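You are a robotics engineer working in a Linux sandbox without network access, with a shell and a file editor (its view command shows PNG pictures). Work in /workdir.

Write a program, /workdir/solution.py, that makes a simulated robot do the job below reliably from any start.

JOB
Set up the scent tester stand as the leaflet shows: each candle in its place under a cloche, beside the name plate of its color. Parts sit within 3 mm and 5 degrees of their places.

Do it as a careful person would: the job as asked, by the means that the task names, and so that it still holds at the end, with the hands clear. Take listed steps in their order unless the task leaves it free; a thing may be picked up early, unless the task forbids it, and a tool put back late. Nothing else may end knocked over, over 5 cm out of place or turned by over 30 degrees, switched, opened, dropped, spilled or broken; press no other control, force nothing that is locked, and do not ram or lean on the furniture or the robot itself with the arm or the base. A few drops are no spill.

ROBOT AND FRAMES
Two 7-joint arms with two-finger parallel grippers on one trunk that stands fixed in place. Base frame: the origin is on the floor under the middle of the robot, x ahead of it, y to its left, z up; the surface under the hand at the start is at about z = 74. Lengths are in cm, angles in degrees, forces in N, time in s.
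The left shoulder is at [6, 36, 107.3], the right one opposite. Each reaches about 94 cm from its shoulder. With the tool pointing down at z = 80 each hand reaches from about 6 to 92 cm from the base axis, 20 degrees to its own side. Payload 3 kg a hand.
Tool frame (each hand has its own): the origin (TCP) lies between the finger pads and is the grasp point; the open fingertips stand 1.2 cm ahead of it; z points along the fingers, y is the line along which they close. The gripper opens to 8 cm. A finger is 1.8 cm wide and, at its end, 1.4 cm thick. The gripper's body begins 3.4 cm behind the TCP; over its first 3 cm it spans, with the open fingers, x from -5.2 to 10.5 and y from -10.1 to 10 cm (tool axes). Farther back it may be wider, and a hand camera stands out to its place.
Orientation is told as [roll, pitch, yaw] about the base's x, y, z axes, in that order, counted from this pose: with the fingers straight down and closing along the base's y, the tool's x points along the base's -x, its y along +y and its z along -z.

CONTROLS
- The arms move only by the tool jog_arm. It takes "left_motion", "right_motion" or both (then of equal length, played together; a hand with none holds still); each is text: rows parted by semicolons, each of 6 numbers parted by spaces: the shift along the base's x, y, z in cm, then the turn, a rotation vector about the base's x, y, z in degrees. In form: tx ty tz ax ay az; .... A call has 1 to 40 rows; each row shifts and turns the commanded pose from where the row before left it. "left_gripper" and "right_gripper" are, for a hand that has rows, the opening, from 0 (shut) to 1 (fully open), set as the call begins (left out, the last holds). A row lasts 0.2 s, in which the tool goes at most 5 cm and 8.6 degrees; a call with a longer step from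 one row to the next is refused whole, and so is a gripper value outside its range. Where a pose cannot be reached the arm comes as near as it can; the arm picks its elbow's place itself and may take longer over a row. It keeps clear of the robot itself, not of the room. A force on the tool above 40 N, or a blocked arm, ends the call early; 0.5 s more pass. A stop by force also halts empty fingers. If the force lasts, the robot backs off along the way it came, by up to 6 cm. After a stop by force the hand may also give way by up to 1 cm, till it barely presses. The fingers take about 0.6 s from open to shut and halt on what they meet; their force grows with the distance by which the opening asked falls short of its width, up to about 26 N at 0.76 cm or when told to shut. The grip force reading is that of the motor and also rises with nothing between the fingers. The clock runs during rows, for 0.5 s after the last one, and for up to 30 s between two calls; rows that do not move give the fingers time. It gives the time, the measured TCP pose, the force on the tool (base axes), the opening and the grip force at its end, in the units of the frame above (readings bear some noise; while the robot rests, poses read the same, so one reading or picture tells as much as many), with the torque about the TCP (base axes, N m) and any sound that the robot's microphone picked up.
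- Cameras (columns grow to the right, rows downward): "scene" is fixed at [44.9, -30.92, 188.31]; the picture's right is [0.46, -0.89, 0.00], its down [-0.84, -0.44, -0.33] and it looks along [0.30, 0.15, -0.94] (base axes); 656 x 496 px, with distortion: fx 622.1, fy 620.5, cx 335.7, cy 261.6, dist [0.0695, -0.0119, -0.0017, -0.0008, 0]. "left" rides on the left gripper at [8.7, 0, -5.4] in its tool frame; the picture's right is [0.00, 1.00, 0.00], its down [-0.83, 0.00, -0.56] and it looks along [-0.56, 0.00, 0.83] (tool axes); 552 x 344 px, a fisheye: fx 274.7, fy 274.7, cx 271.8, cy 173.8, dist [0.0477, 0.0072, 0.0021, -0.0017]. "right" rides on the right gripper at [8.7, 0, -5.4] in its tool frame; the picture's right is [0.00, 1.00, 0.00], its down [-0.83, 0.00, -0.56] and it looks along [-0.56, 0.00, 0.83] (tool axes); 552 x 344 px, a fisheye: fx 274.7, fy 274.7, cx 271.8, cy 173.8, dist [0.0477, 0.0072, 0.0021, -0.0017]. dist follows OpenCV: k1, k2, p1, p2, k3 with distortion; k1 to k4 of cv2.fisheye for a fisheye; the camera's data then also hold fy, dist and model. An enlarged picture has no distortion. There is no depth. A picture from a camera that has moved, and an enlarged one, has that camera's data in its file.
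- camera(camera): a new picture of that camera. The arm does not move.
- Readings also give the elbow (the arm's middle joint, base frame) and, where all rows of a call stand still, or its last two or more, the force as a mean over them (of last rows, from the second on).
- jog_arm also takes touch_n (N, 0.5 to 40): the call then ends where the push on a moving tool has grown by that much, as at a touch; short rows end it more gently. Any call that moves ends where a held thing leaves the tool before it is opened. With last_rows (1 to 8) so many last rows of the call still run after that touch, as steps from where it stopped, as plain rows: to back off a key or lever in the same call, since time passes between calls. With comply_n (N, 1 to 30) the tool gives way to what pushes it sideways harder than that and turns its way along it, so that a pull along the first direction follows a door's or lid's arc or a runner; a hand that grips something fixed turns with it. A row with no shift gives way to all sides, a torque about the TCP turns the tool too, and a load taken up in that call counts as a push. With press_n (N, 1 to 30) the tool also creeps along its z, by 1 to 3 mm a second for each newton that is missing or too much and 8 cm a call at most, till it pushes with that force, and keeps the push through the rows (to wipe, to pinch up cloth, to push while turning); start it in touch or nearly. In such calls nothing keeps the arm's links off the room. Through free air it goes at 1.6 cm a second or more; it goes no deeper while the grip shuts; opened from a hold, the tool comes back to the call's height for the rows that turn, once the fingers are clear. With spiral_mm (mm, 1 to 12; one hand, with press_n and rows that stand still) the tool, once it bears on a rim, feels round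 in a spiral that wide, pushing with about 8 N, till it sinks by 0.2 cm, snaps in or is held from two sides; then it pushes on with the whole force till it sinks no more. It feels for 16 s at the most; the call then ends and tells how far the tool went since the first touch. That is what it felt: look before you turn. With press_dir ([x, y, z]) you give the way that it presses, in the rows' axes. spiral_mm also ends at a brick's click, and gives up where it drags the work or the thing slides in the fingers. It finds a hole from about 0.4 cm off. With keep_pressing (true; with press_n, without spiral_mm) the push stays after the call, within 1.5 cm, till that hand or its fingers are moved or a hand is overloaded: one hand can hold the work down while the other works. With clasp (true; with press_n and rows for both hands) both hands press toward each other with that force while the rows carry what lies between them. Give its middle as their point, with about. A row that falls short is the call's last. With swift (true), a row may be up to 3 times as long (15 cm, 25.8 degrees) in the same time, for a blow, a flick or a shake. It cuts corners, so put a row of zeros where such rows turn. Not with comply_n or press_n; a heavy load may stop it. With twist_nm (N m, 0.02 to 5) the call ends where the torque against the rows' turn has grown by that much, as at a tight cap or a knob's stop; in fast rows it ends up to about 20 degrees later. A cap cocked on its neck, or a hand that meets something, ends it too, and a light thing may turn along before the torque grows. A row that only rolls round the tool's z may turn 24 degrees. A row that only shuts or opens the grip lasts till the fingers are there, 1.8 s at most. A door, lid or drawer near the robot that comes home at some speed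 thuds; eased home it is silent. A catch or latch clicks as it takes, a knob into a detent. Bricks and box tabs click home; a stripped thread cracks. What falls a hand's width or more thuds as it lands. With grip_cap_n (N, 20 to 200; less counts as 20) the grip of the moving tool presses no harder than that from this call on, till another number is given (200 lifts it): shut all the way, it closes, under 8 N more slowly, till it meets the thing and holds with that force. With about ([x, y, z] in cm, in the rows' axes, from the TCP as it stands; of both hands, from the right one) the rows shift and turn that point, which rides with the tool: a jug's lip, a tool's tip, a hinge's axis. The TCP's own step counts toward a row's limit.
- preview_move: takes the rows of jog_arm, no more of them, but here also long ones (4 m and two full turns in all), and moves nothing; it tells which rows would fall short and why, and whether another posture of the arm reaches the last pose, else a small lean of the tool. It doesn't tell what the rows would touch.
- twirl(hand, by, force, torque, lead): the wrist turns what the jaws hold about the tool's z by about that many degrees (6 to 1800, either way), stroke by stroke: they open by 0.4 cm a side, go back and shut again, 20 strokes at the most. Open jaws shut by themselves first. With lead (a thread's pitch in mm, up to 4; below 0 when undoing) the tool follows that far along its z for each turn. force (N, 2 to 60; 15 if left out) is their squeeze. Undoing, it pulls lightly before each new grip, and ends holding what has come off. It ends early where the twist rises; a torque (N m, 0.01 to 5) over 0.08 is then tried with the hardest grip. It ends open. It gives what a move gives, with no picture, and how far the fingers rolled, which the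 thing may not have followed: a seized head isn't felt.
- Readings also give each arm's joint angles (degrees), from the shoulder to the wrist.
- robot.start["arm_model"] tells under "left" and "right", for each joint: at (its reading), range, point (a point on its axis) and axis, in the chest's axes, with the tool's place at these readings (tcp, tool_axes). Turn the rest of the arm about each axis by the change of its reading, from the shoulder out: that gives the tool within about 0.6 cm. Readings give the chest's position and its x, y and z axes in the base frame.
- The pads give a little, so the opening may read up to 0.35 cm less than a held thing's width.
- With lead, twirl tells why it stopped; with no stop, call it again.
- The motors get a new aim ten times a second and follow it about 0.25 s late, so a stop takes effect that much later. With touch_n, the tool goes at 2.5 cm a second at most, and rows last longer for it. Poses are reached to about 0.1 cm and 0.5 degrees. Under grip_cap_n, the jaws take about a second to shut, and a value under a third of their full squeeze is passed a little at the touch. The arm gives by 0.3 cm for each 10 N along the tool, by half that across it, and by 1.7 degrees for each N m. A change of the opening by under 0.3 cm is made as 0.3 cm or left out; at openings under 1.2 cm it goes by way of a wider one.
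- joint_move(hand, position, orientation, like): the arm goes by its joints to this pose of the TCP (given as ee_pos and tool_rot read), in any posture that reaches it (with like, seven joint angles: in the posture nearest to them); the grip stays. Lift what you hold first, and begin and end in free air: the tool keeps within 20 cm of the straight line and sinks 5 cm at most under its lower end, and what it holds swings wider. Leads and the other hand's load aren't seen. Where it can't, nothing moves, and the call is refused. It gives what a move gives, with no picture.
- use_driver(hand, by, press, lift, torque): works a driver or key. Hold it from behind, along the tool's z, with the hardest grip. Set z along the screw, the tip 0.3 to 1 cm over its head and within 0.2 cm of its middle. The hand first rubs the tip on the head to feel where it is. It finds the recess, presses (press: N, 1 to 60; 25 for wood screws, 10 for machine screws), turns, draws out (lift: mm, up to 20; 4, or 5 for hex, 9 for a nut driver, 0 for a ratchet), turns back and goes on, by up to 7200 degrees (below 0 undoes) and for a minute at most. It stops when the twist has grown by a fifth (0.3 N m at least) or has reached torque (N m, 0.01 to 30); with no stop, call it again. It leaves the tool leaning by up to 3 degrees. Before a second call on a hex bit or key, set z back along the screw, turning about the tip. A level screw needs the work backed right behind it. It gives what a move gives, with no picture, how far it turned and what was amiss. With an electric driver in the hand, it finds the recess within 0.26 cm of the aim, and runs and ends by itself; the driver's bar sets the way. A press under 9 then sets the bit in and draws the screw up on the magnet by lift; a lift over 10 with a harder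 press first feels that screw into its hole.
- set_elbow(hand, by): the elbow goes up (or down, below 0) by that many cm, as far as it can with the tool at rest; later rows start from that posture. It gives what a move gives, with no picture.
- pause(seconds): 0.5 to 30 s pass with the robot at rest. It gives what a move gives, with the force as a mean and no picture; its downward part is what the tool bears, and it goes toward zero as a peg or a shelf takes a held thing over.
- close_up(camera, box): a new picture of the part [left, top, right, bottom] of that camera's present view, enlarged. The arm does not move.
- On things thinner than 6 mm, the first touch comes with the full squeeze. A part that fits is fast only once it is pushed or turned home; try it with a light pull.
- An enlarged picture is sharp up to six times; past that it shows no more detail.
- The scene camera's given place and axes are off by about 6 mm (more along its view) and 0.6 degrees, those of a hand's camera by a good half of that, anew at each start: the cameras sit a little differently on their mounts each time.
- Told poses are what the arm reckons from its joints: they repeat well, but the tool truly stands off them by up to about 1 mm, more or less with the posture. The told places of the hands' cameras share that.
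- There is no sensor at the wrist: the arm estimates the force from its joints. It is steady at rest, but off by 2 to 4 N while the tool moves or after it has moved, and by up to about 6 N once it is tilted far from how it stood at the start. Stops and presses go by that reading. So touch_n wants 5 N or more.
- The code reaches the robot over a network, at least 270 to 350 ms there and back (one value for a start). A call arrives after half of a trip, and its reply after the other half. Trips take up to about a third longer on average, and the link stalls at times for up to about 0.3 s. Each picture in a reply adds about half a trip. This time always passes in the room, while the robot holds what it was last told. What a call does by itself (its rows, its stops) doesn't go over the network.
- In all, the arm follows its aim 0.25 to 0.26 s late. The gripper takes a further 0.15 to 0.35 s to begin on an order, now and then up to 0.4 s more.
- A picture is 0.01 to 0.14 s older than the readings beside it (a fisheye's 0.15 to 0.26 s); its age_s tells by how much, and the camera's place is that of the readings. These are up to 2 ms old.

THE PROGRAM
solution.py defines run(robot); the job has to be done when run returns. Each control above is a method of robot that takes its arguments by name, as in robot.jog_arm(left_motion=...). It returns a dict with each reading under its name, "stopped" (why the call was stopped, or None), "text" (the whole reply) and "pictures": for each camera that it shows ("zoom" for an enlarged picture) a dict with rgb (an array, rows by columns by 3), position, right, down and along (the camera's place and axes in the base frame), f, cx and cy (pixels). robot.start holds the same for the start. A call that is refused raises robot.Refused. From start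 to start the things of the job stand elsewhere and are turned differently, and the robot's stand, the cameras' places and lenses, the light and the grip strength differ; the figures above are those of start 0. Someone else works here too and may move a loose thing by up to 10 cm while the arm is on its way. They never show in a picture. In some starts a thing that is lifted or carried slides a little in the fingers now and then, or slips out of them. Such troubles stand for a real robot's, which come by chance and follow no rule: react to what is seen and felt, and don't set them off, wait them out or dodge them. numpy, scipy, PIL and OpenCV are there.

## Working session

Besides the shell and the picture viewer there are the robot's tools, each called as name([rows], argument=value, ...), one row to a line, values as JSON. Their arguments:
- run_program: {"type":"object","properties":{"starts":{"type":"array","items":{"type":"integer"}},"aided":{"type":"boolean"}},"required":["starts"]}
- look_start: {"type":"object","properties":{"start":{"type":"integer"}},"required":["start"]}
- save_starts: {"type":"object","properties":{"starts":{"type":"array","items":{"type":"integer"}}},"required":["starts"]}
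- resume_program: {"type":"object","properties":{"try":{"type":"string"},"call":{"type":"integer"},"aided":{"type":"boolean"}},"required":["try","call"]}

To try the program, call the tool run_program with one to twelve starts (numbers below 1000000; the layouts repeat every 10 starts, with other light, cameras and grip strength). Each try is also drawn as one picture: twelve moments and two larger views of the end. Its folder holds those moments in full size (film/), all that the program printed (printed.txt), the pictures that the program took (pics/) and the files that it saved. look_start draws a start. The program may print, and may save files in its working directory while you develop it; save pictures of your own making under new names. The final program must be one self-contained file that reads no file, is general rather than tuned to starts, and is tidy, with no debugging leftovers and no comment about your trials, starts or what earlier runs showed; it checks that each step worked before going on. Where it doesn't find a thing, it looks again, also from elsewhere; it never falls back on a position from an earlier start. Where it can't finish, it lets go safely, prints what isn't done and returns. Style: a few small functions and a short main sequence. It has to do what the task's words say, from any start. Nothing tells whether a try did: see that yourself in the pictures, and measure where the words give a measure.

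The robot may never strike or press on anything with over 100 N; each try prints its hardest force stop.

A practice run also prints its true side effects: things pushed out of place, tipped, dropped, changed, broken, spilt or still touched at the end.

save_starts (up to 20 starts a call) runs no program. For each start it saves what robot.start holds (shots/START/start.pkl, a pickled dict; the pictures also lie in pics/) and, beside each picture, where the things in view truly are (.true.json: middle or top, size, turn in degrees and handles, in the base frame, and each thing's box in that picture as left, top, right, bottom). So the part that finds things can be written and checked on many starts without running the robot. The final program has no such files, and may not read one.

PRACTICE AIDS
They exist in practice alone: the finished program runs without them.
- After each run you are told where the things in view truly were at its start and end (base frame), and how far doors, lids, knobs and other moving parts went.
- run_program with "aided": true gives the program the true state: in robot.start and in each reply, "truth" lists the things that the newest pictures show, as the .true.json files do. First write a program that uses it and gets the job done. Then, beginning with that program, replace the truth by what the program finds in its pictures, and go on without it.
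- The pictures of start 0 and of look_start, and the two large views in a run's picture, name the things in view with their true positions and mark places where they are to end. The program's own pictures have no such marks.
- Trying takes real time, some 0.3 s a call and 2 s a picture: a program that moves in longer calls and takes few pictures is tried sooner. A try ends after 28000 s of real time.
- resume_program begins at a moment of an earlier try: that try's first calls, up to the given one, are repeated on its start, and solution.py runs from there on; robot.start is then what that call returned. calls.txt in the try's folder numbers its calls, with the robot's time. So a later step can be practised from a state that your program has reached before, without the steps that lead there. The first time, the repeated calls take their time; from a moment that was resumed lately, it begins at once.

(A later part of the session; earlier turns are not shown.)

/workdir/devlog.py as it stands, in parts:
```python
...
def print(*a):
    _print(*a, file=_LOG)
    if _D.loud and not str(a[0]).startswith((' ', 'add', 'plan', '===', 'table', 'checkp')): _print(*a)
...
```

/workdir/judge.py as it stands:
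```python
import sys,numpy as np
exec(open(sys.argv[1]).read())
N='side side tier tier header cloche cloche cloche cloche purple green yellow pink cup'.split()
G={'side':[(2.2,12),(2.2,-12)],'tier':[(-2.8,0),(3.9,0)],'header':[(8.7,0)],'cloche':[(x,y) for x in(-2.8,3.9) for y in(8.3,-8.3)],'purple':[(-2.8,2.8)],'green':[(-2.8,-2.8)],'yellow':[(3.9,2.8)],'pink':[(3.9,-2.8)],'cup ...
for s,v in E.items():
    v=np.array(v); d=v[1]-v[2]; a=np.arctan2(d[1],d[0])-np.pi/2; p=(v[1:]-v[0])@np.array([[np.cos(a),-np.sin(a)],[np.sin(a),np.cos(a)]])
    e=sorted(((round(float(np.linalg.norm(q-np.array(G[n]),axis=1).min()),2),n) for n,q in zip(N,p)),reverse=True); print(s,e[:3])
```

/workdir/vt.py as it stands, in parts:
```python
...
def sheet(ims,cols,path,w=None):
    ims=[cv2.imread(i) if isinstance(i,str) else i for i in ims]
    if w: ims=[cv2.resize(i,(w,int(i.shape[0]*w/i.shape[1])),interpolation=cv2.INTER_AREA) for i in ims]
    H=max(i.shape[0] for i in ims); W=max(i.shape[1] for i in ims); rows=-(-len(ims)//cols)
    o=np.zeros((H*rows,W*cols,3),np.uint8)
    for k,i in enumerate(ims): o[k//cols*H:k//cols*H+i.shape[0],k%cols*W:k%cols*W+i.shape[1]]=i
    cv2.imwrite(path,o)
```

View /workdir/runs/064_start315/film.png

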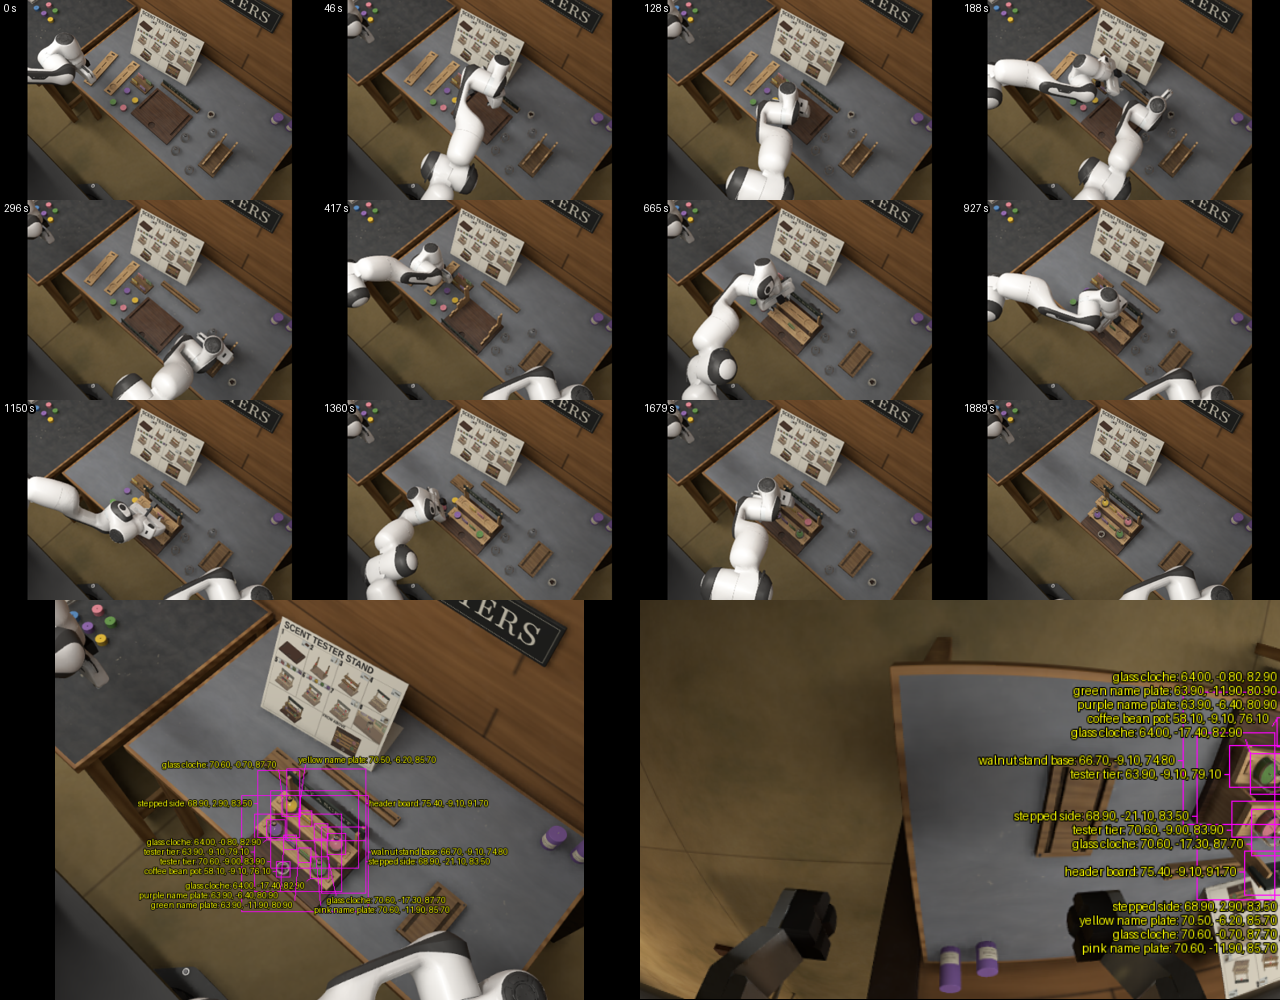

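```bash
cd /workdir && cmp solution.py tmp/final_064.py && echo same; ls runs | tail -15; for d in runs/064_start*; do echo $d $(ls $d/pics | grep zoom.png | tail -3); done; cat vt.py
```

```text
same
062_start300
062_start301
063_start265
064_start302
064_start303
064_start304
064_start305
064_start306
064_start307
064_start308
064_start309
064_start310
064_start311
064_start312
064_start315
runs/064_start302 570_zoom.png 576_zoom.png 583_zoom.png
runs/064_start303 603_zoom.png 607_zoom.png 614_zoom.png
runs/064_start304 560_zoom.png 564_zoom.png 568_zoom.png
runs/064_start305 627_zoom.png 635_zoom.png 642_zoom.png
runs/064_start306 602_zoom.png 608_zoom.png 612_zoom.png
runs/064_start307 550_zoom.png 554_zoom.png 558_zoom.png
runs/064_start308 580_zoom.png 584_zoom.png 588_zoom.png
runs/064_start309 615_zoom.png 620_zoom.png 624_zoom.png
runs/064_start310 605_zoom.png 609_zoom.png 616_zoom.png
runs/064_start311 627_zoom.png 632_zoom.png 636_zoom.png
runs/064_start312 566_zoom.png 573_zoom.png 577_zoom.png
runs/064_start315 682_zoom.png 687_zoom.png 694_zoom.png
"""view tools"""
import numpy as np, cv2, json, glob
def load(path):
    p=json.load(open(path.replace('.png','.json')))
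    p={k:(np.array(v,float) if isinstance(v,list) else v) for k,v in p.items()}
    p['rgb']=cv2.imread(path)[:,:,::-1].copy(); return p
def proj(p,P):
    P=np.asarray(P,float); sh=P.shape[:-1]; P=P.reshape(-1,3)-p['position']
    x,y,z=P@p['right'],P@p['down'],P@p['along']
    if p.get('model')=='fisheye':
        r=np.hypot(x,y)+1e-12; t=np.arctan2(r,z); k=p['dist']; s=t*(1+k[0]*t**2+k[1]*t**4+k[2]*t**6+k[3]*t**8)/r; a,b=x*s,y*s
    else:
        a,b=x/z,y/z
        if 'dist' in p:
            k=p['dist']; r2=a*a+b*b; s=1+k[0]*r2+k[1]*r2**2+k[4]*r2**3
            a,b=a*s+2*k[2]*a*b+k[3]*(r2+2*a*a), b*s+k[2]*(r2+2*b*b)+2*k[3]*a*b
    return np.stack([p['f']*a+p['cx'],p.get('fy',p['f'])*b+p['cy']],-1).reshape(*sh,2)
def ortho(p,O,U,V,ur,vr,s=40,grid=True,gain=1.0):
    """image cols = u from ur[0]..ur[1], rows = v from vr[1] (top) to vr[0]"""
    u=np.arange(ur[0],ur[1],1/s); v=np.arange(vr[1],vr[0],-1/s)
    P=np.array(O,float)+u[None,:,None]*np.array(U,float)+v[:,None,None]*np.array(V,float)
    m=proj(p,P).astype(np.float32)
    im=cv2.remap(p['rgb'][:,:,::-1].copy(),m[...,0],m[...,1],cv2.INTER_CUBIC)
    im=np.clip(im*gain,0,255).astype(np.uint8)
    if grid:
        for a in range(int(np.ceil(ur[0])),int(ur[1])+1):
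            x=int(round((a-ur[0])*s)); cv2.putText(im,str(a),(x-5,12),0,0.4,(0,255,255),1)
            for b in range(int(np.ceil(vr[0])),int(vr[1])+1):
                y=int(round((vr[1]-b)*s)); cv2.drawMarker(im,(x,y),(255,255,0),cv2.MARKER_CROSS,4,1)
        for b in range(int(np.ceil(vr[0])),int(vr[1])+1):
            cv2.putText(im,str(b),(0,int((vr[1]-b)*s)+4),0,0.4,(0,255,255),1)
    return im
def sheet(ims,cols,path,w=None):
    ims=[cv2.imread(i) if isinstance(i,str) else i for i in ims]
    if w: ims=[cv2.resize(i,(w,int(i.shape[0]*w/i.shape[1])),interpolation=cv2.INTER_AREA) for i in ims]
    H=max(i.shape[0] for i in ims); W=max(i.shape[1] for i in ims); rows=-(-len(ims)//cols)
    o=np.zeros((H*rows,W*cols,3),np.uint8)
    for k,i in enumerate(ims): o[k//cols*H:k//cols*H+i.shape[0],k%cols*W:k%cols*W+i.shape[1]]=i
    cv2.imwrite(path,o)
```

```bash
cd /workdir && python -c "
import vt,glob
fs=[]
for d in sorted(glob.glob('runs/064_start*')):
    z=sorted(glob.glob(d+'/pics/*_zoom.png'))
    fs.append(z[-1])
import cv2
ims=[]
for f in fs:
    i=cv2.imread(f); print(f,i.shape); cv2.putText(i,f.split('/')[1][-3:],(5,25),0,0.9,(0,255,255),2); ims.append(i)
vt.sheet(ims,4,'tmp/last_zooms.png',w=480)
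"; ls runs/064_start315 runs/064_start315/film; cat runs/064_start315/printed.txt
```

```text
runs/064_start302/pics/583_zoom.png (552, 552, 3)
runs/064_start303/pics/614_zoom.png (552, 552, 3)
runs/064_start304/pics/568_zoom.png (552, 552, 3)
runs/064_start305/pics/642_zoom.png (552, 552, 3)
runs/064_start306/pics/612_zoom.png (552, 552, 3)
runs/064_start307/pics/558_zoom.png (552, 552, 3)
runs/064_start308/pics/588_zoom.png (552, 552, 3)
runs/064_start309/pics/624_zoom.png (552, 552, 3)
runs/064_start310/pics/616_zoom.png (552, 552, 3)
runs/064_start311/pics/636_zoom.png (552, 552, 3)
runs/064_start312/pics/577_zoom.png (552, 552, 3)
runs/064_start315/pics/694_zoom.png (552, 552, 3)
runs/064_start315:
calls.txt
film
film.png
pics
printed.txt
solution.py

runs/064_start315/film:
00_0s.png
01_46s.png
02_128s.png
03_188s.png
04_296s.png
05_417s.png
06_665s.png
07_927s.png
08_1150s.png
09_1360s.png
10_1679s.png
11_1889s.png
Trying again: the left hand was stopped on its way.
Trying again: the fingers met something at the green plate.
Trying again: the fingers met something at the green plate.
Trying again: the left hand was stopped on its way.
Trying again: the fingers missed the cloche.
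The stand is set up.
```

View /workdir/tmp/last_zooms.png

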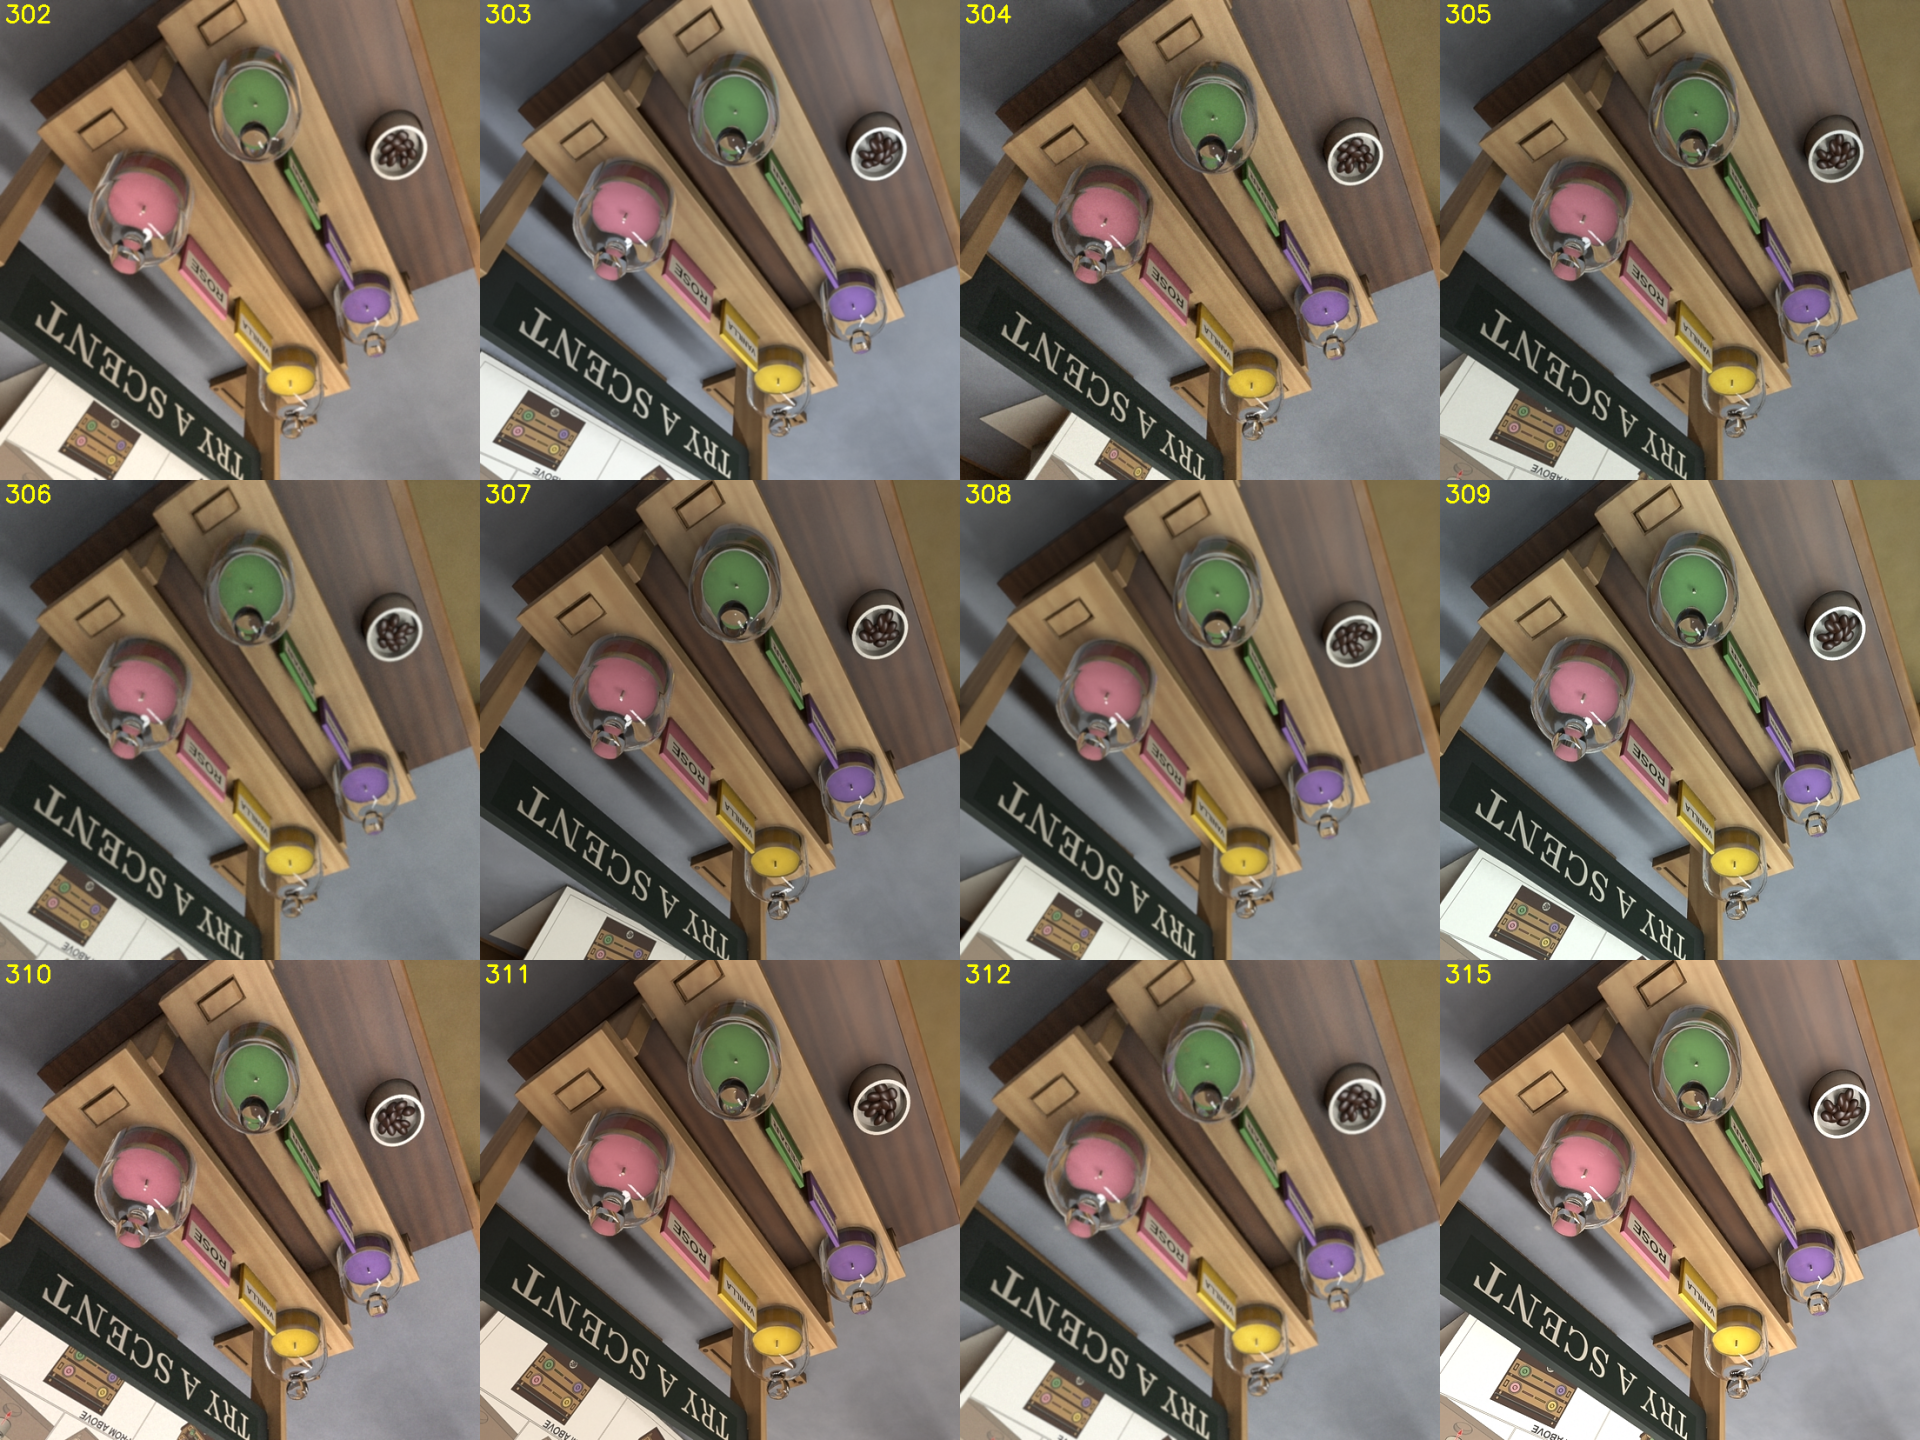

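```bash
cd /workdir && python judge.py ends064.py | tail -40; head -c 1500 runs/064_start315/calls.txt; echo; for d in runs/064_start*; do echo == $d; grep -n -i -E "stop|thud|left the|slip|fell|sound" $d/calls.txt | cut -c1-220 | head -12; done
```

```text
302 [(0.17, 'purple'), (0.14, 'green'), (0.12, 'cloche')]
303 [(0.13, 'cloche'), (0.11, 'purple'), (0.1, 'yellow')]
304 [(0.18, 'cloche'), (0.15, 'pink'), (0.14, 'purple')]
305 [(0.19, 'yellow'), (0.18, 'cloche'), (0.14, 'pink')]
306 [(0.15, 'purple'), (0.13, 'green'), (0.1, 'yellow')]
307 [(0.16, 'yellow'), (0.15, 'pink'), (0.14, 'cloche')]
308 [(0.18, 'purple'), (0.18, 'green'), (0.12, 'cloche')]
309 [(0.2, 'cloche'), (0.16, 'purple'), (0.14, 'green')]
310 [(0.21, 'pink'), (0.21, 'cloche'), (0.15, 'purple')]
311 [(0.19, 'cloche'), (0.12, 'header'), (0.11, 'yellow')]
312 [(0.16, 'green'), (0.16, 'cloche'), (0.11, 'tier')]
315 [(0.14, 'yellow'), (0.1, 'tier'), (0.1, 'purple')]
1 2.7 s jog_arm
2 5.4 s jog_arm
3 5.8 s camera
4 8.8 s jog_arm
5 9.1 s camera
6 12.1 s jog_arm
7 12.4 s camera
8 15.2 s jog_arm
9 15.5 s camera
10 21.9 s jog_arm
11 27.0 s jog_arm
12 27.3 s camera
13 30.2 s jog_arm
14 30.5 s camera
15 33.3 s jog_arm
16 33.7 s camera
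17 36.5 s jog_arm
18 36.8 s camera
19 45.5 s jog_arm
20 45.9 s camera
21 49.7 s jog_arm
22 50.0 s camera
23 54.5 s jog_arm
24 54.8 s camera
25 59.4 s jog_arm
26 59.7 s camera
27 65.0 s jog_arm
28 70.9 s jog_arm
29 71.2 s camera
30 75.0 s jog_arm
31 75.3 s camera
32 79.8 s jog_arm
33 80.1 s camera
34 84.7 s jog_arm
35 85.1 s camera
36 120.9 s jog_arm
37 127.7 s jog_arm
38 128.0 s camera
39 130.6 s jog_arm
40 136.3 s jog_arm
41 143.3 s jog_arm
42 146.4 s jog_arm
43 149.1 s jog_arm
44 151.3 s jog_arm
45 154.9 s jog_arm
46 155.3 s camera
47 162.4 s jog_arm
48 162.8 s camera
49 165.9 s jog_arm
50 169.8 s jog_arm
51 171.7 s jog_arm
52 172.7 s jog_arm
53 173.8 s jog_arm
54 176.0 s jog_arm
55 177.1 s jog_arm
56 178.8 s jog_arm
57 181.8 s jog_arm
58 187.7 s jog_arm
59 188.0 s camera
60 188.5 s camera
61 194.8 s jog_arm
62 195.1 s camera
63 201.1 s jog_arm
64 201.4 s camera
65 203.7 s jog_arm
66 207.9 s jog_arm
67 210.6 s jog_arm
68 214.8 s jog_arm
69 242.2 s jog_arm
70 242.6 s camera
71 245.7 s jog_arm
72 249.3 s jog_arm
73 251.1 s jog_arm
74 253.9 s jog_arm
75 254.3 s camera
76 264.6 s jog_arm
77 265.9 s jog_arm
78 266.2 s camera
79 268.5 s jog_arm
80 273.1 s jog_arm
81 275.8 s jog_arm
82 280.0 s jog_arm
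83 284.7 s jog_ar
== runs/064_start302
== runs/064_start303
== runs/064_start304
== runs/064_start305
== runs/064_start306
== runs/064_start307
== runs/064_start308
== runs/064_start309
== runs/064_start310
== runs/064_start311
== runs/064_start312
== runs/064_start315
```

```bash
cd /workdir && wc solution.py && cat solution.py | head -420
```

```text
 1640 11067 83099 solution.py
"""Sets up the scent tester stand with two arms and their hand cameras. Lengths in cm, angles in degrees."""
from collections import namedtuple
from contextlib import contextmanager, suppress
from functools import lru_cache
from itertools import islice, product

import cv2
import numpy as np
from scipy.spatial.transform import Rotation

# ---------------------------------------------------------------- poses

HANDS = ("left", "right")
UP = np.array([0.0, 0.0, 1.0])
DOWN = np.diag([-1.0, 1.0, -1.0])  # the tool's axes with its fingers straight down


def rot(axes, angles):
    return Rotation.from_euler(axes, angles, degrees=True).as_matrix()


def pose(place=(0, 0, 0), axes=np.eye(3)):
    T = np.eye(4)
    T[:3, :3], T[:3, 3] = axes, place
    return T


def flat(x, y, z, yaw=0.0):
    return pose((x, y, z), rot("z", yaw))


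def twist(step):
    """The pose for a shift and a rotation vector."""
    return pose(step[:3], Rotation.from_rotvec(step[3:], degrees=True).as_matrix())


def shifted(T, by):
    return pose(T[:3, 3] + by, T[:3, :3])


def above(T, height):
    return shifted(T, height * UP)


def about(point, axis, angle):
    return pose(point) @ pose(axes=rot(axis, angle)) @ pose(-np.array(point))


def between(A, B):
    """Shift and rotation vector, in base axes, that take pose A to pose B."""
    return np.r_[B[:3, 3] - A[:3, 3], Rotation.from_matrix(B[:3, :3] @ A[:3, :3].T).as_rotvec(degrees=True)]


def moved(T, step):
    return pose(T[:3, 3] + step[:3], twist(step)[:3, :3] @ T[:3, :3])


def apply(T, points):
    return np.asarray(points) @ T[:3, :3].T + T[:3, 3]


def yaw_of(T):
    return np.degrees(np.arctan2(T[1, 0], T[0, 0]))


def norm(v):
    return np.linalg.norm(v, axis=-1)


def unit(v):
    return v / (norm(v)[..., None] + 1e-12)


inv = np.linalg.inv

# ---------------------------------------------------------------- the kit
# A part's origin is the middle of its foot; seen from the stand's front, x runs right, y back and z up.
# A solid is a row: middle, half sizes, 1 if it is an upright cylinder.


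def block(x, y, z):
    lo, hi = np.transpose([x, y, z])
    return np.r_[(lo + hi) / 2, (hi - lo) / 2, 0]


def drum(radius, z):
    return np.r_[0, 0, np.mean(z), radius, radius, (z[1] - z[0]) / 2, 1]


def loop(points):
    return list(zip(points, np.roll(points, -1, axis=0)))


def oblong(x, y, z, dx, dy):
    return np.array([(x + a * dx / 2, y + b * dy / 2, z) for a, b in ((-1, -1), (1, -1), (1, 1), (-1, 1))])


def ring(x, y, z, radius, n=20):
    a = np.arange(n) * 2 * np.pi / n
    radius *= 1 + (np.pi / n) ** 2 / 3
    return np.c_[x + radius * np.cos(a), y + radius * np.sin(a), np.full(n, z)]


def prism(outline, by):
    outline = np.array(outline, float)
    return loop(outline) + loop(outline + by) + list(zip(outline, outline + by))


def lathe(profile):
    """Points and normals of the surface that a profile of (radius, height) sweeps about z."""
    (r, z), (dr, dz) = ((profile[1:] + profile[:-1]) / 2).T, unit(np.diff(profile, axis=0)).T
    out = unit(ring(0, 0, 0, 1, 72))[:, None]
    return [(a[:, None] * out + b[:, None] * UP).reshape(-1, 3) for a, b in ((r, z), (dz, -dr))]


def arc(z, radius, rise, first, last):
    a = np.radians(np.linspace(first, last, 28))
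    return np.c_[radius * np.cos(a), z + rise * np.sin(a)]


class Shape:
    """Solids, which hide things and are kept clear of, and edges and round faces, which are fitted to pictures."""

    def __init__(self, solids, lines=(), profile=(), piece=1.2, faint=0.05):
        self.solids, self.faint = np.array(solids), faint
        self.skin = lathe(np.reshape(profile, (-1, 2)))
        self.pieces = []
        for a, b in lines:
            cuts = np.linspace(a, b, int(np.ceil(norm(b - a) / piece)) + 1)
            self.pieces += zip(cuts[:-1], cuts[1:])
        self.pieces = np.reshape(self.pieces, (-1, 2, 3))


def slab(dx, dy, dz, marks=(), piece=1.2):
    lines = prism(oblong(0, 0, 0, dx, dy), (0, 0, dz)) + [line for mark in marks for line in loop(mark)]
    return Shape([block((-dx / 2, dx / 2), (-dy / 2, dy / 2), (0, dz))], lines, piece=piece)


def pot(radius, height, rings):
    lines = [line for r, z in [(radius, 0), (radius, height), *rings] for line in loop(ring(0, 0, z, r))]
    return Shape([drum(radius, (0, height))], lines, np.linspace((radius, 0), (radius, height), 8))


GROOVE = np.array([12.0, 2.2, 0.5])  # where the right side's foot stands in the base
WELL = np.array([0.0, -8.6, 0.6])  # where the cup stands in the base
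LEDGE = (0, -10.1, 1.6)  # where the base has room for the header to wait
STEPS = ((0, -5.0, 4.0), (0, 1.72, 8.8))  # where the tiers lie on a side
NOTCH = (0, 6.6, 14.9)  # where the header's foot is on a side
SLOT = np.array([2.8, 0, 0.4])  # where the right plate stands in a tier
DISH = np.array([8.3, 0, 0.6])  # where the right candle stands in a tier

SIDE_OUTLINE = [(-8, 0), (-8, 4), (-6.07, 4), (-6.07, 5.4), (-3.95, 5.4), (-3.95, 4), (-1.44, 4), (-1.44, 8.8),
                (0.67, 8.8), (0.67, 10.2), (2.78, 10.2), (2.78, 8.8), (5.1, 8.8), (5.1, 18), (6.2, 18),
                (6.2, 16.3), (7, 16.3), (7, 18), (8, 18), (8, 0)]
HEADER_OUTLINE = [(-13.5, 4.6), (-13.5, 0), (-12.5, 0), (-12.5, 1.4), (-11.5, 1.4), (-11.5, 0), (11.5, 0), (11.5, 1.4),
                  (12.5, 1.4), (12.5, 0), (13.5, 0), (13.5, 4.6)]
LABEL = [(-2, 1.95), (2, 1.95), (2, 3.4), (-2, 3.4)]
SHAPES = {
    "base": slab(28, 22.4, 1.6, [oblong(x, GROOVE[1], 1.6, 1, 16.1) for x in (-12, 12)]
                 + [ring(0, WELL[1], 1.6, 1.9)], piece=2.0),
    "side": Shape([block((-0.45, 0.45), y, (0, z)) for y, z in (
        ((-8, 8), 4), ((-6.07, -3.95), 5.4), ((-1.44, 8), 8.8), ((0.67, 2.78), 10.2), ((5.1, 8), 16.3),
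        ((5.1, 6.2), 18), ((7, 8), 18))], prism([(-0.45, y, z) for y, z in SIDE_OUTLINE], (0.9, 0, 0))),
    "tier": slab(27, 5.8, 1.2, [mark for s in (-1, 1) for mark in (
        oblong(12 * s, 0, 1.2, 1, 2.3), oblong(SLOT[0] * s, 0, 1.2, 4.5, 0.44), ring(DISH[0] * s, 0, 1.2, 2, 16))]),
    "header": Shape(slab(27, 0.6, 4.6).solids, prism([(x, -0.3, z) for x, z in HEADER_OUTLINE], (0, 0.6, 0))),
    "plate": slab(4.4, 0.3, 4, [np.insert(LABEL, 1, y, axis=1) for y in (-0.15, 0.15)], piece=0.7),
    "candle": pot(1.9, 2.4, [(1.83, 2.4), (1.9, 0.72), (1.9, 1.92)]),
    "cup": pot(1.8, 3, [(1.53, 3)]),
    "cloche": Shape([drum(2.45, (0, 3.8)), drum(2, (3.8, 4.4)), drum(1.3, (4.4, 4.85)), drum(0.77, (4.85, 6.55))],
                    loop(ring(0, 0, 0, 2.3, 24)),
                    np.r_[np.linspace((2.41, 0), (2.41, 2.8), 9), arc(3.08, 2.41, 1.72, 0, 80),
                          arc(5.85, 0.76, 0.76, -55, 90)], faint=0.03),
    "side rack": slab(10, 18, 1.4),
    "plate rack": slab(12.6, 7.6, 1.2),
    "header rack": slab(28.4, 3.2, 1.6),
    "table": Shape([block((-99, 99), (-99, 99), (-9, 0))]),
}
LYING = {  # how these lie once they have fallen over, with their top toward +y; the cloche rests on its knob
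    "plate": pose((0, -2, 0.15), rot("x", -90)), "candle": pose((0, -1.2, 1.9), rot("x", -90)),
    "cloche": pose((0, -2.87, 3.55), rot("x", -118))}


def lies(T):
    return T[2, 2] < 0.7


def upended(kind, T):
    return kind == "plate" and lies(T) and abs(T[2, 1]) < 0.7


def posture(kind, T):
    if upended(kind, T):
        return "plate on its side" if abs(T[2, 0]) > -T[2, 2] else "plate on its head"
    return f"lying {kind}" if lies(T) else kind


def resting(kind, T):
    """How a part that is at some pose can rest on the table with little turning."""
    if upended(kind, T):
        quarters = round(np.degrees(np.arctan2(-T[2, 0], T[2, 2])) / 90)
        return above(about((0, 0, 2), "y", 90 * quarters), 0.2 * (quarters % 2))
    return LYING[kind] if lies(T) else np.eye(4)


class Part:
    def __init__(self, kind, T=None, colour=None, shape=None):
        self.kind, self.T, self.colour = kind, T, colour
        self.shape = shape or SHAPES[kind]
        self.name = f"{colour} {kind}" if colour else kind
        self.round = kind in ("candle", "cloche", "cup")
        self.clear = kind == "cloche"
        self.route = []  # where it was last lifted from, and where it was bound
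        self.seat = self.supports = None  # once it is in place: where it belongs, and on what
        self.care = 1  # how much it costs a hand to come near it

    def points(self, T=None):
        return apply(self.T if T is None else T, np.r_[self.shape.pieces[:, 0], self.shape.skin[0][::41]])


class Solids:
    """The solids of some parts, as they stand."""

    def __init__(self, parts):
        rows = [(apply(p.T, s[:3]), p.T[:3, :3], s[3:6], s[6], p.care) for p in parts for s in p.shape.solids]
        self.middle, self.axes, self.half, self.round, self.care = (np.array(column) for column in zip(*rows))

    def local(self, points):
        return (np.reshape(points, (1, -1, 3)) - self.middle[:, None]) @ self.axes

    def distances(self, points):
        """Signed distance from each solid to each point."""
        p = self.local(points)
        q = np.abs(p) - self.half[:, None]
        drums = self.round > 0
        q[drums, :, 0] = np.hypot(p[drums, :, 0], p[drums, :, 1]) - self.half[drums, :1]
        q[drums, :, 1] = -99
        return norm(np.maximum(q, 0)) + np.minimum(q.max(-1), 0)

    def distance(self, points):
        return self.distances(points).min(0)

    def room(self, balls):
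        """The room between each solid and some balls."""
        return (self.distances(balls[:, :3]) - balls[:, 3]).min(1)

    def hide(self, eye, points, shrink=0.03):
        """Which points lie behind a solid, seen from the eye."""
        start = self.local(eye)
        ray = self.local(points) - start + 1e-9
        half = self.half[:, None] - shrink
        a, b = (-half - start) / ray, (half - start) / ray
        enter, leave = np.minimum(a, b).max(-1), np.maximum(a, b).min(-1)
        square, lead = (ray[..., :2] ** 2).sum(-1), -(ray * start)[..., :2].sum(-1)
        root = np.sqrt(np.maximum(lead ** 2 - square * ((start[..., :2] ** 2).sum(-1) - half[..., 0] ** 2), 0))
        drums = self.round[:, None] > 0
        enter = np.where(drums, np.maximum(enter, (lead - root) / square), enter)
        leave = np.where(drums, np.minimum(leave, (lead + root) / square), leave)
        return ((0 < enter) & (enter < leave) & (enter < 1)).any(0)


# ---------------------------------------------------------------- fitting the kit's edges to pictures

PEAKS = 6  # edges kept for each piece
BLUR = 0.05  # how far off an edge a piece may lie and still count


class View:
    """A picture, the pose T of its camera, and the hands that may hide things in it."""

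    def __init__(self, hand, picture, mount=np.eye(4), screens=()):
        self.hand, self.lens, self.screens = hand, picture, list(screens)
        self.told = pose(picture["position"], np.transpose([picture[k] for k in ("right", "down", "along")]))
        self.T = self.told @ mount
        self.image = cv2.GaussianBlur(picture["rgb"].astype(np.float32), (0, 0), 0.8)

    def project(self, points):
        lens, p = self.lens, apply(inv(self.T), points)
        if lens.get("model") == "fisheye":
            r = norm(p[..., :2]) + 1e-9
            t = np.arctan2(r, p[..., 2])
            scale = t * np.polyval([*lens["dist"][::-1], 1], np.minimum(t * t, 1.7)) / r
        else:
            scale = 1 / np.maximum(p[..., 2], 1e-3)
        return p[..., :2] * scale[..., None] * [lens["f"], lens.get("fy", lens["f"])] + [lens["cx"], lens["cy"]]

    def holds(self, pixels, margin=3):
        return ((pixels > margin) & (pixels < np.array(self.image.shape[1::-1]) - 1 - margin)).all(-1)

    def sample(self, pixels, image=None):
        image = self.image if image is None else image
        rows = np.clip(pixels, -9, 9999).astype(np.float32).reshape(len(pixels), -1, 2)
        values = cv2.remap(image, rows, None, cv2.INTER_LINEAR, borderMode=cv2.BORDER_REPLICATE)
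        return values.reshape(pixels.shape[:-1] + image.shape[2:])


def outline(part, eye):
    """Short pieces of a part's edges, and of its round faces where they turn away from the eye."""
    points, normals = part.shape.skin
    rays = unit(points - apply(inv(part.T), eye))
    grazing = np.flatnonzero(np.abs((rays * normals).sum(-1)) < 0.06)
    grazing = grazing[np.unique(np.round(points[grazing] / 0.5), axis=0, return_index=True)[1]]
    along = 0.2 * np.cross(normals[grazing], rays[grazing])
    return apply(part.T, np.r_[part.shape.pieces, np.stack([points[grazing] - along, points[grazing] + along], 1)])


def insight(view, part, solids):
    """How firmly the edges that a view would show fix a part's place, as a matrix."""
    eye = view.T[:3, 3]
    pieces = outline(part, eye)
    middle = pieces.mean(1)
    shown = view.holds(view.project(middle)) & ~solids.hide(eye, middle)
    across = np.cross(pieces[:, 1] - pieces[:, 0], unit(middle - eye))[shown]
    return across.T @ unit(across)


def find_edges(view, part, solids, reach):
    """For each piece in sight: its middle, the direction across it, and the offsets and strengths of edges near it."""
    pieces = outline(part, view.T[:3, 3])
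    ends = view.project(pieces)
    shown = view.holds(ends).all(-1) & (norm(ends[:, 1] - ends[:, 0]) > 1.5)
    shown[shown] = ~solids.hide(view.T[:3, 3], pieces[shown].mean(1))
    if not shown.any():
        return np.zeros((0, 3)), np.zeros((0, 3)), np.zeros((0, PEAKS)), np.zeros((0, PEAKS))
    pieces, middle = pieces[shown], pieces[shown].mean(1)
    line = view.project(np.linspace(pieces[:, 0], pieces[:, 1], 9, axis=1)[:, 1:-1])
    normal = unit(line[:, -1] - line[:, 0]) @ [[0, 1], [-1, 0]]
    nudged = view.project(middle[:, None] + 0.01 * np.eye(3)) - view.project(middle)[:, None]
    slope = (nudged * normal[:, None]).sum(-1)
    scale = 100 * norm(slope)[:, None]
    width = int(reach * np.median(scale)) + PEAKS
    steps = np.arange(-width, width + 1.0)
    profile = view.sample(line[:, :, None] + steps[:, None] * normal[:, None, None]).mean(1)
    change = norm((profile[:, 2:] - profile[:, :-2]) / (profile[:, 2:] + profile[:, :-2] + 30))
    before, here, after = change[:, :-2], change[:, 1:-1], change[:, 2:]
    offset = (steps[2:-2] + (after - before) / (2 * np.maximum(2 * here - before - after, 1e-9))) / scale
    strength = (here > before) * (here >= after) * here ** 2 / (here ** 2 + part.shape.faint ** 2)
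    best = np.argsort(-strength / (1 + (offset / reach) ** 2), axis=1)[:, :PEAKS]
    sharp = BLUR / (0.7 * BLUR + 0.35 / scale)
    offset, strength = np.take_along_axis(offset, best, 1), np.take_along_axis(strength, best, 1)
    return middle, sharp * unit(slope), sharp * offset, strength


def best_step(J, offset, strength, so_far, reach, starts):
    """The step that brings most pieces onto edges, by narrowing robust least squares from several starts."""
    steps = np.random.default_rng(0).normal(size=(starts, J.shape[1])) * np.linspace(0, 1.5, starts)[:, None]
    for width in np.geomspace(max(reach / 5, BLUR), BLUR, 10):
        miss = offset - (steps @ J.T)[..., None]
        belief = strength * np.exp(-0.5 * np.minimum(miss / width, 9) ** 2)
        support = belief.sum(-1)
        weight = belief / (support[..., None] + 0.3) / width ** 2
        A = (J.T * weight.sum(-1)[:, None]) @ J + np.eye(J.shape[1])
        steps = np.linalg.solve(A, ((weight * offset).sum(-1) @ J - so_far)[..., None])[..., 0]
    best = np.argmax(np.log(support + 0.3).sum(-1) - 0.5 * norm(steps + so_far) ** 2)
    return steps[best], np.minimum(support[best], 1)


def fit(freedoms, parts, views, others=(), reach=1.0):
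    """Moves parts and cameras till the parts' edges lie on those in the views. Gives the share that does, by part.

    A freedom is (things, spread) for things that each move alike in their own axes, or (things, spread, pivot)
    for things that move as one. The spread says how far each shift and turn may be expected to go.
    """
    so_far = np.zeros(6 * len(freedoms))
    for reach, starts in ((reach, 100), (min(reach, 0.4), 1), (0.2, 1)):
        rows, owners = [], []
        for view in views:
            solids = Solids([part for part in parts if not part.clear] + [*others, *view.screens])
            for part in parts:
                middle, across, offset, strength = find_edges(view, part, solids, reach)
                J = np.zeros((len(middle), len(freedoms), 6))
                for k, (things, spread, *pivot) in enumerate(freedoms):
                    for thing in {part, view} & set(things):
                        T = pivot[0] if pivot else thing.T
                        turn = np.radians(np.cross(middle - T[:3, 3], across))
                        J[:, k] = np.c_[across @ T[:3, :3], turn @ T[:3, :3]] * spread * (1 if thing is part else -1)
                rows.append((J.reshape(len(J), len(so_far)), offset, strength))
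                owners += [part] * len(J)
        if not owners:
            return dict.fromkeys(parts, 0.0)
        step, support = best_step(*map(np.concatenate, zip(*rows)), so_far, reach, starts)
        so_far += step
        for (things, spread, *pivot), u in zip(freedoms, step.reshape(-1, 6)):
            for thing in things:
                T = pivot[0] if pivot else thing.T
                thing.T = T @ twist(u * spread) @ inv(T) @ thing.T
    owned = {part: support[[owner is part for owner in owners]] for part in parts}
    return {part: values.sum() / (len(values) + 4) for part, values in owned.items()}


# ---------------------------------------------------------------- searching the table

CELL = 0.4
GRID = np.stack(np.meshgrid(np.arange(53, 98, CELL), np.arange(-85, 65, CELL), [0.0], indexing="ij"), -1)[:, :, 0]
TINTS = {  # log of red to green, of blue to green and of green, each against the table's grey
    "base": (0.3, -0.25, -0.6), "tier": (0.2, -0.35, 0.42), "header": (-0.07, -0.1, -0.95),
    "purple": (0.28, 0.42, -0.1), "green": (-0.3, -0.54, 0.15), "yellow": (0.18, -0.95, 0.4), "pink": (0.43, 0.04, 0.1)}
FOOT = {"side": 0.5, "header": 0.6, "plate": 0.6}  # how high these stand in their racks
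LEVELS = {  # the heights at which these show their colour; other things are found by their outline
    "base": [1.5], "tier": [1.1], "candle": [2.3], "header": [2.6, 4.6], "plate": [1.4, 4.3], "lying plate": [0.25]}
YAWS = {"base": range(0, 180, 4), "tier": range(-90, 90, 3), "side": (-96, -90, -84), "header": range(-108, -71, 6),
        "plate": range(-120, -59, 15), "lying plate": range(0, 90, 10), "lying candle": range(0, 360, 20),
        "lying cloche": range(0, 360, 20)}
ALIKE = {"base": (0, 180), "lying plate": (0, 90, 180, 270)}  # turns that only a close fit tells apart


def in_sight(view, points):
    pixels = view.project(points)
    return pixels, view.holds(pixels) & ~Solids(view.screens).hide(view.T[:3, 3], points).reshape(points.shape[:-1])


def likeness(view, tint, table, shade=0.4):
    """For each pixel, how near its colour is to a tint."""
    logs = np.log(view.image + 4)
    pixels, shown = in_sight(view, GRID[::3, ::3] + table * UP)
    samples = view.sample(pixels, logs)[shown]
    grey = samples[np.argsort(np.abs(samples[:, 0] - samples[:, 2]))[:len(samples) // 2]]
    miss = (logs - np.median(grey, 0)) @ [[1, 0, 0], [-1, -1, 1], [0, 1, 0]] - tint
    return np.exp(-0.5 * norm(miss / [0.1, 0.07 + 0.2 * abs(tint[1]), shade]) ** 2).astype(np.float32)
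```

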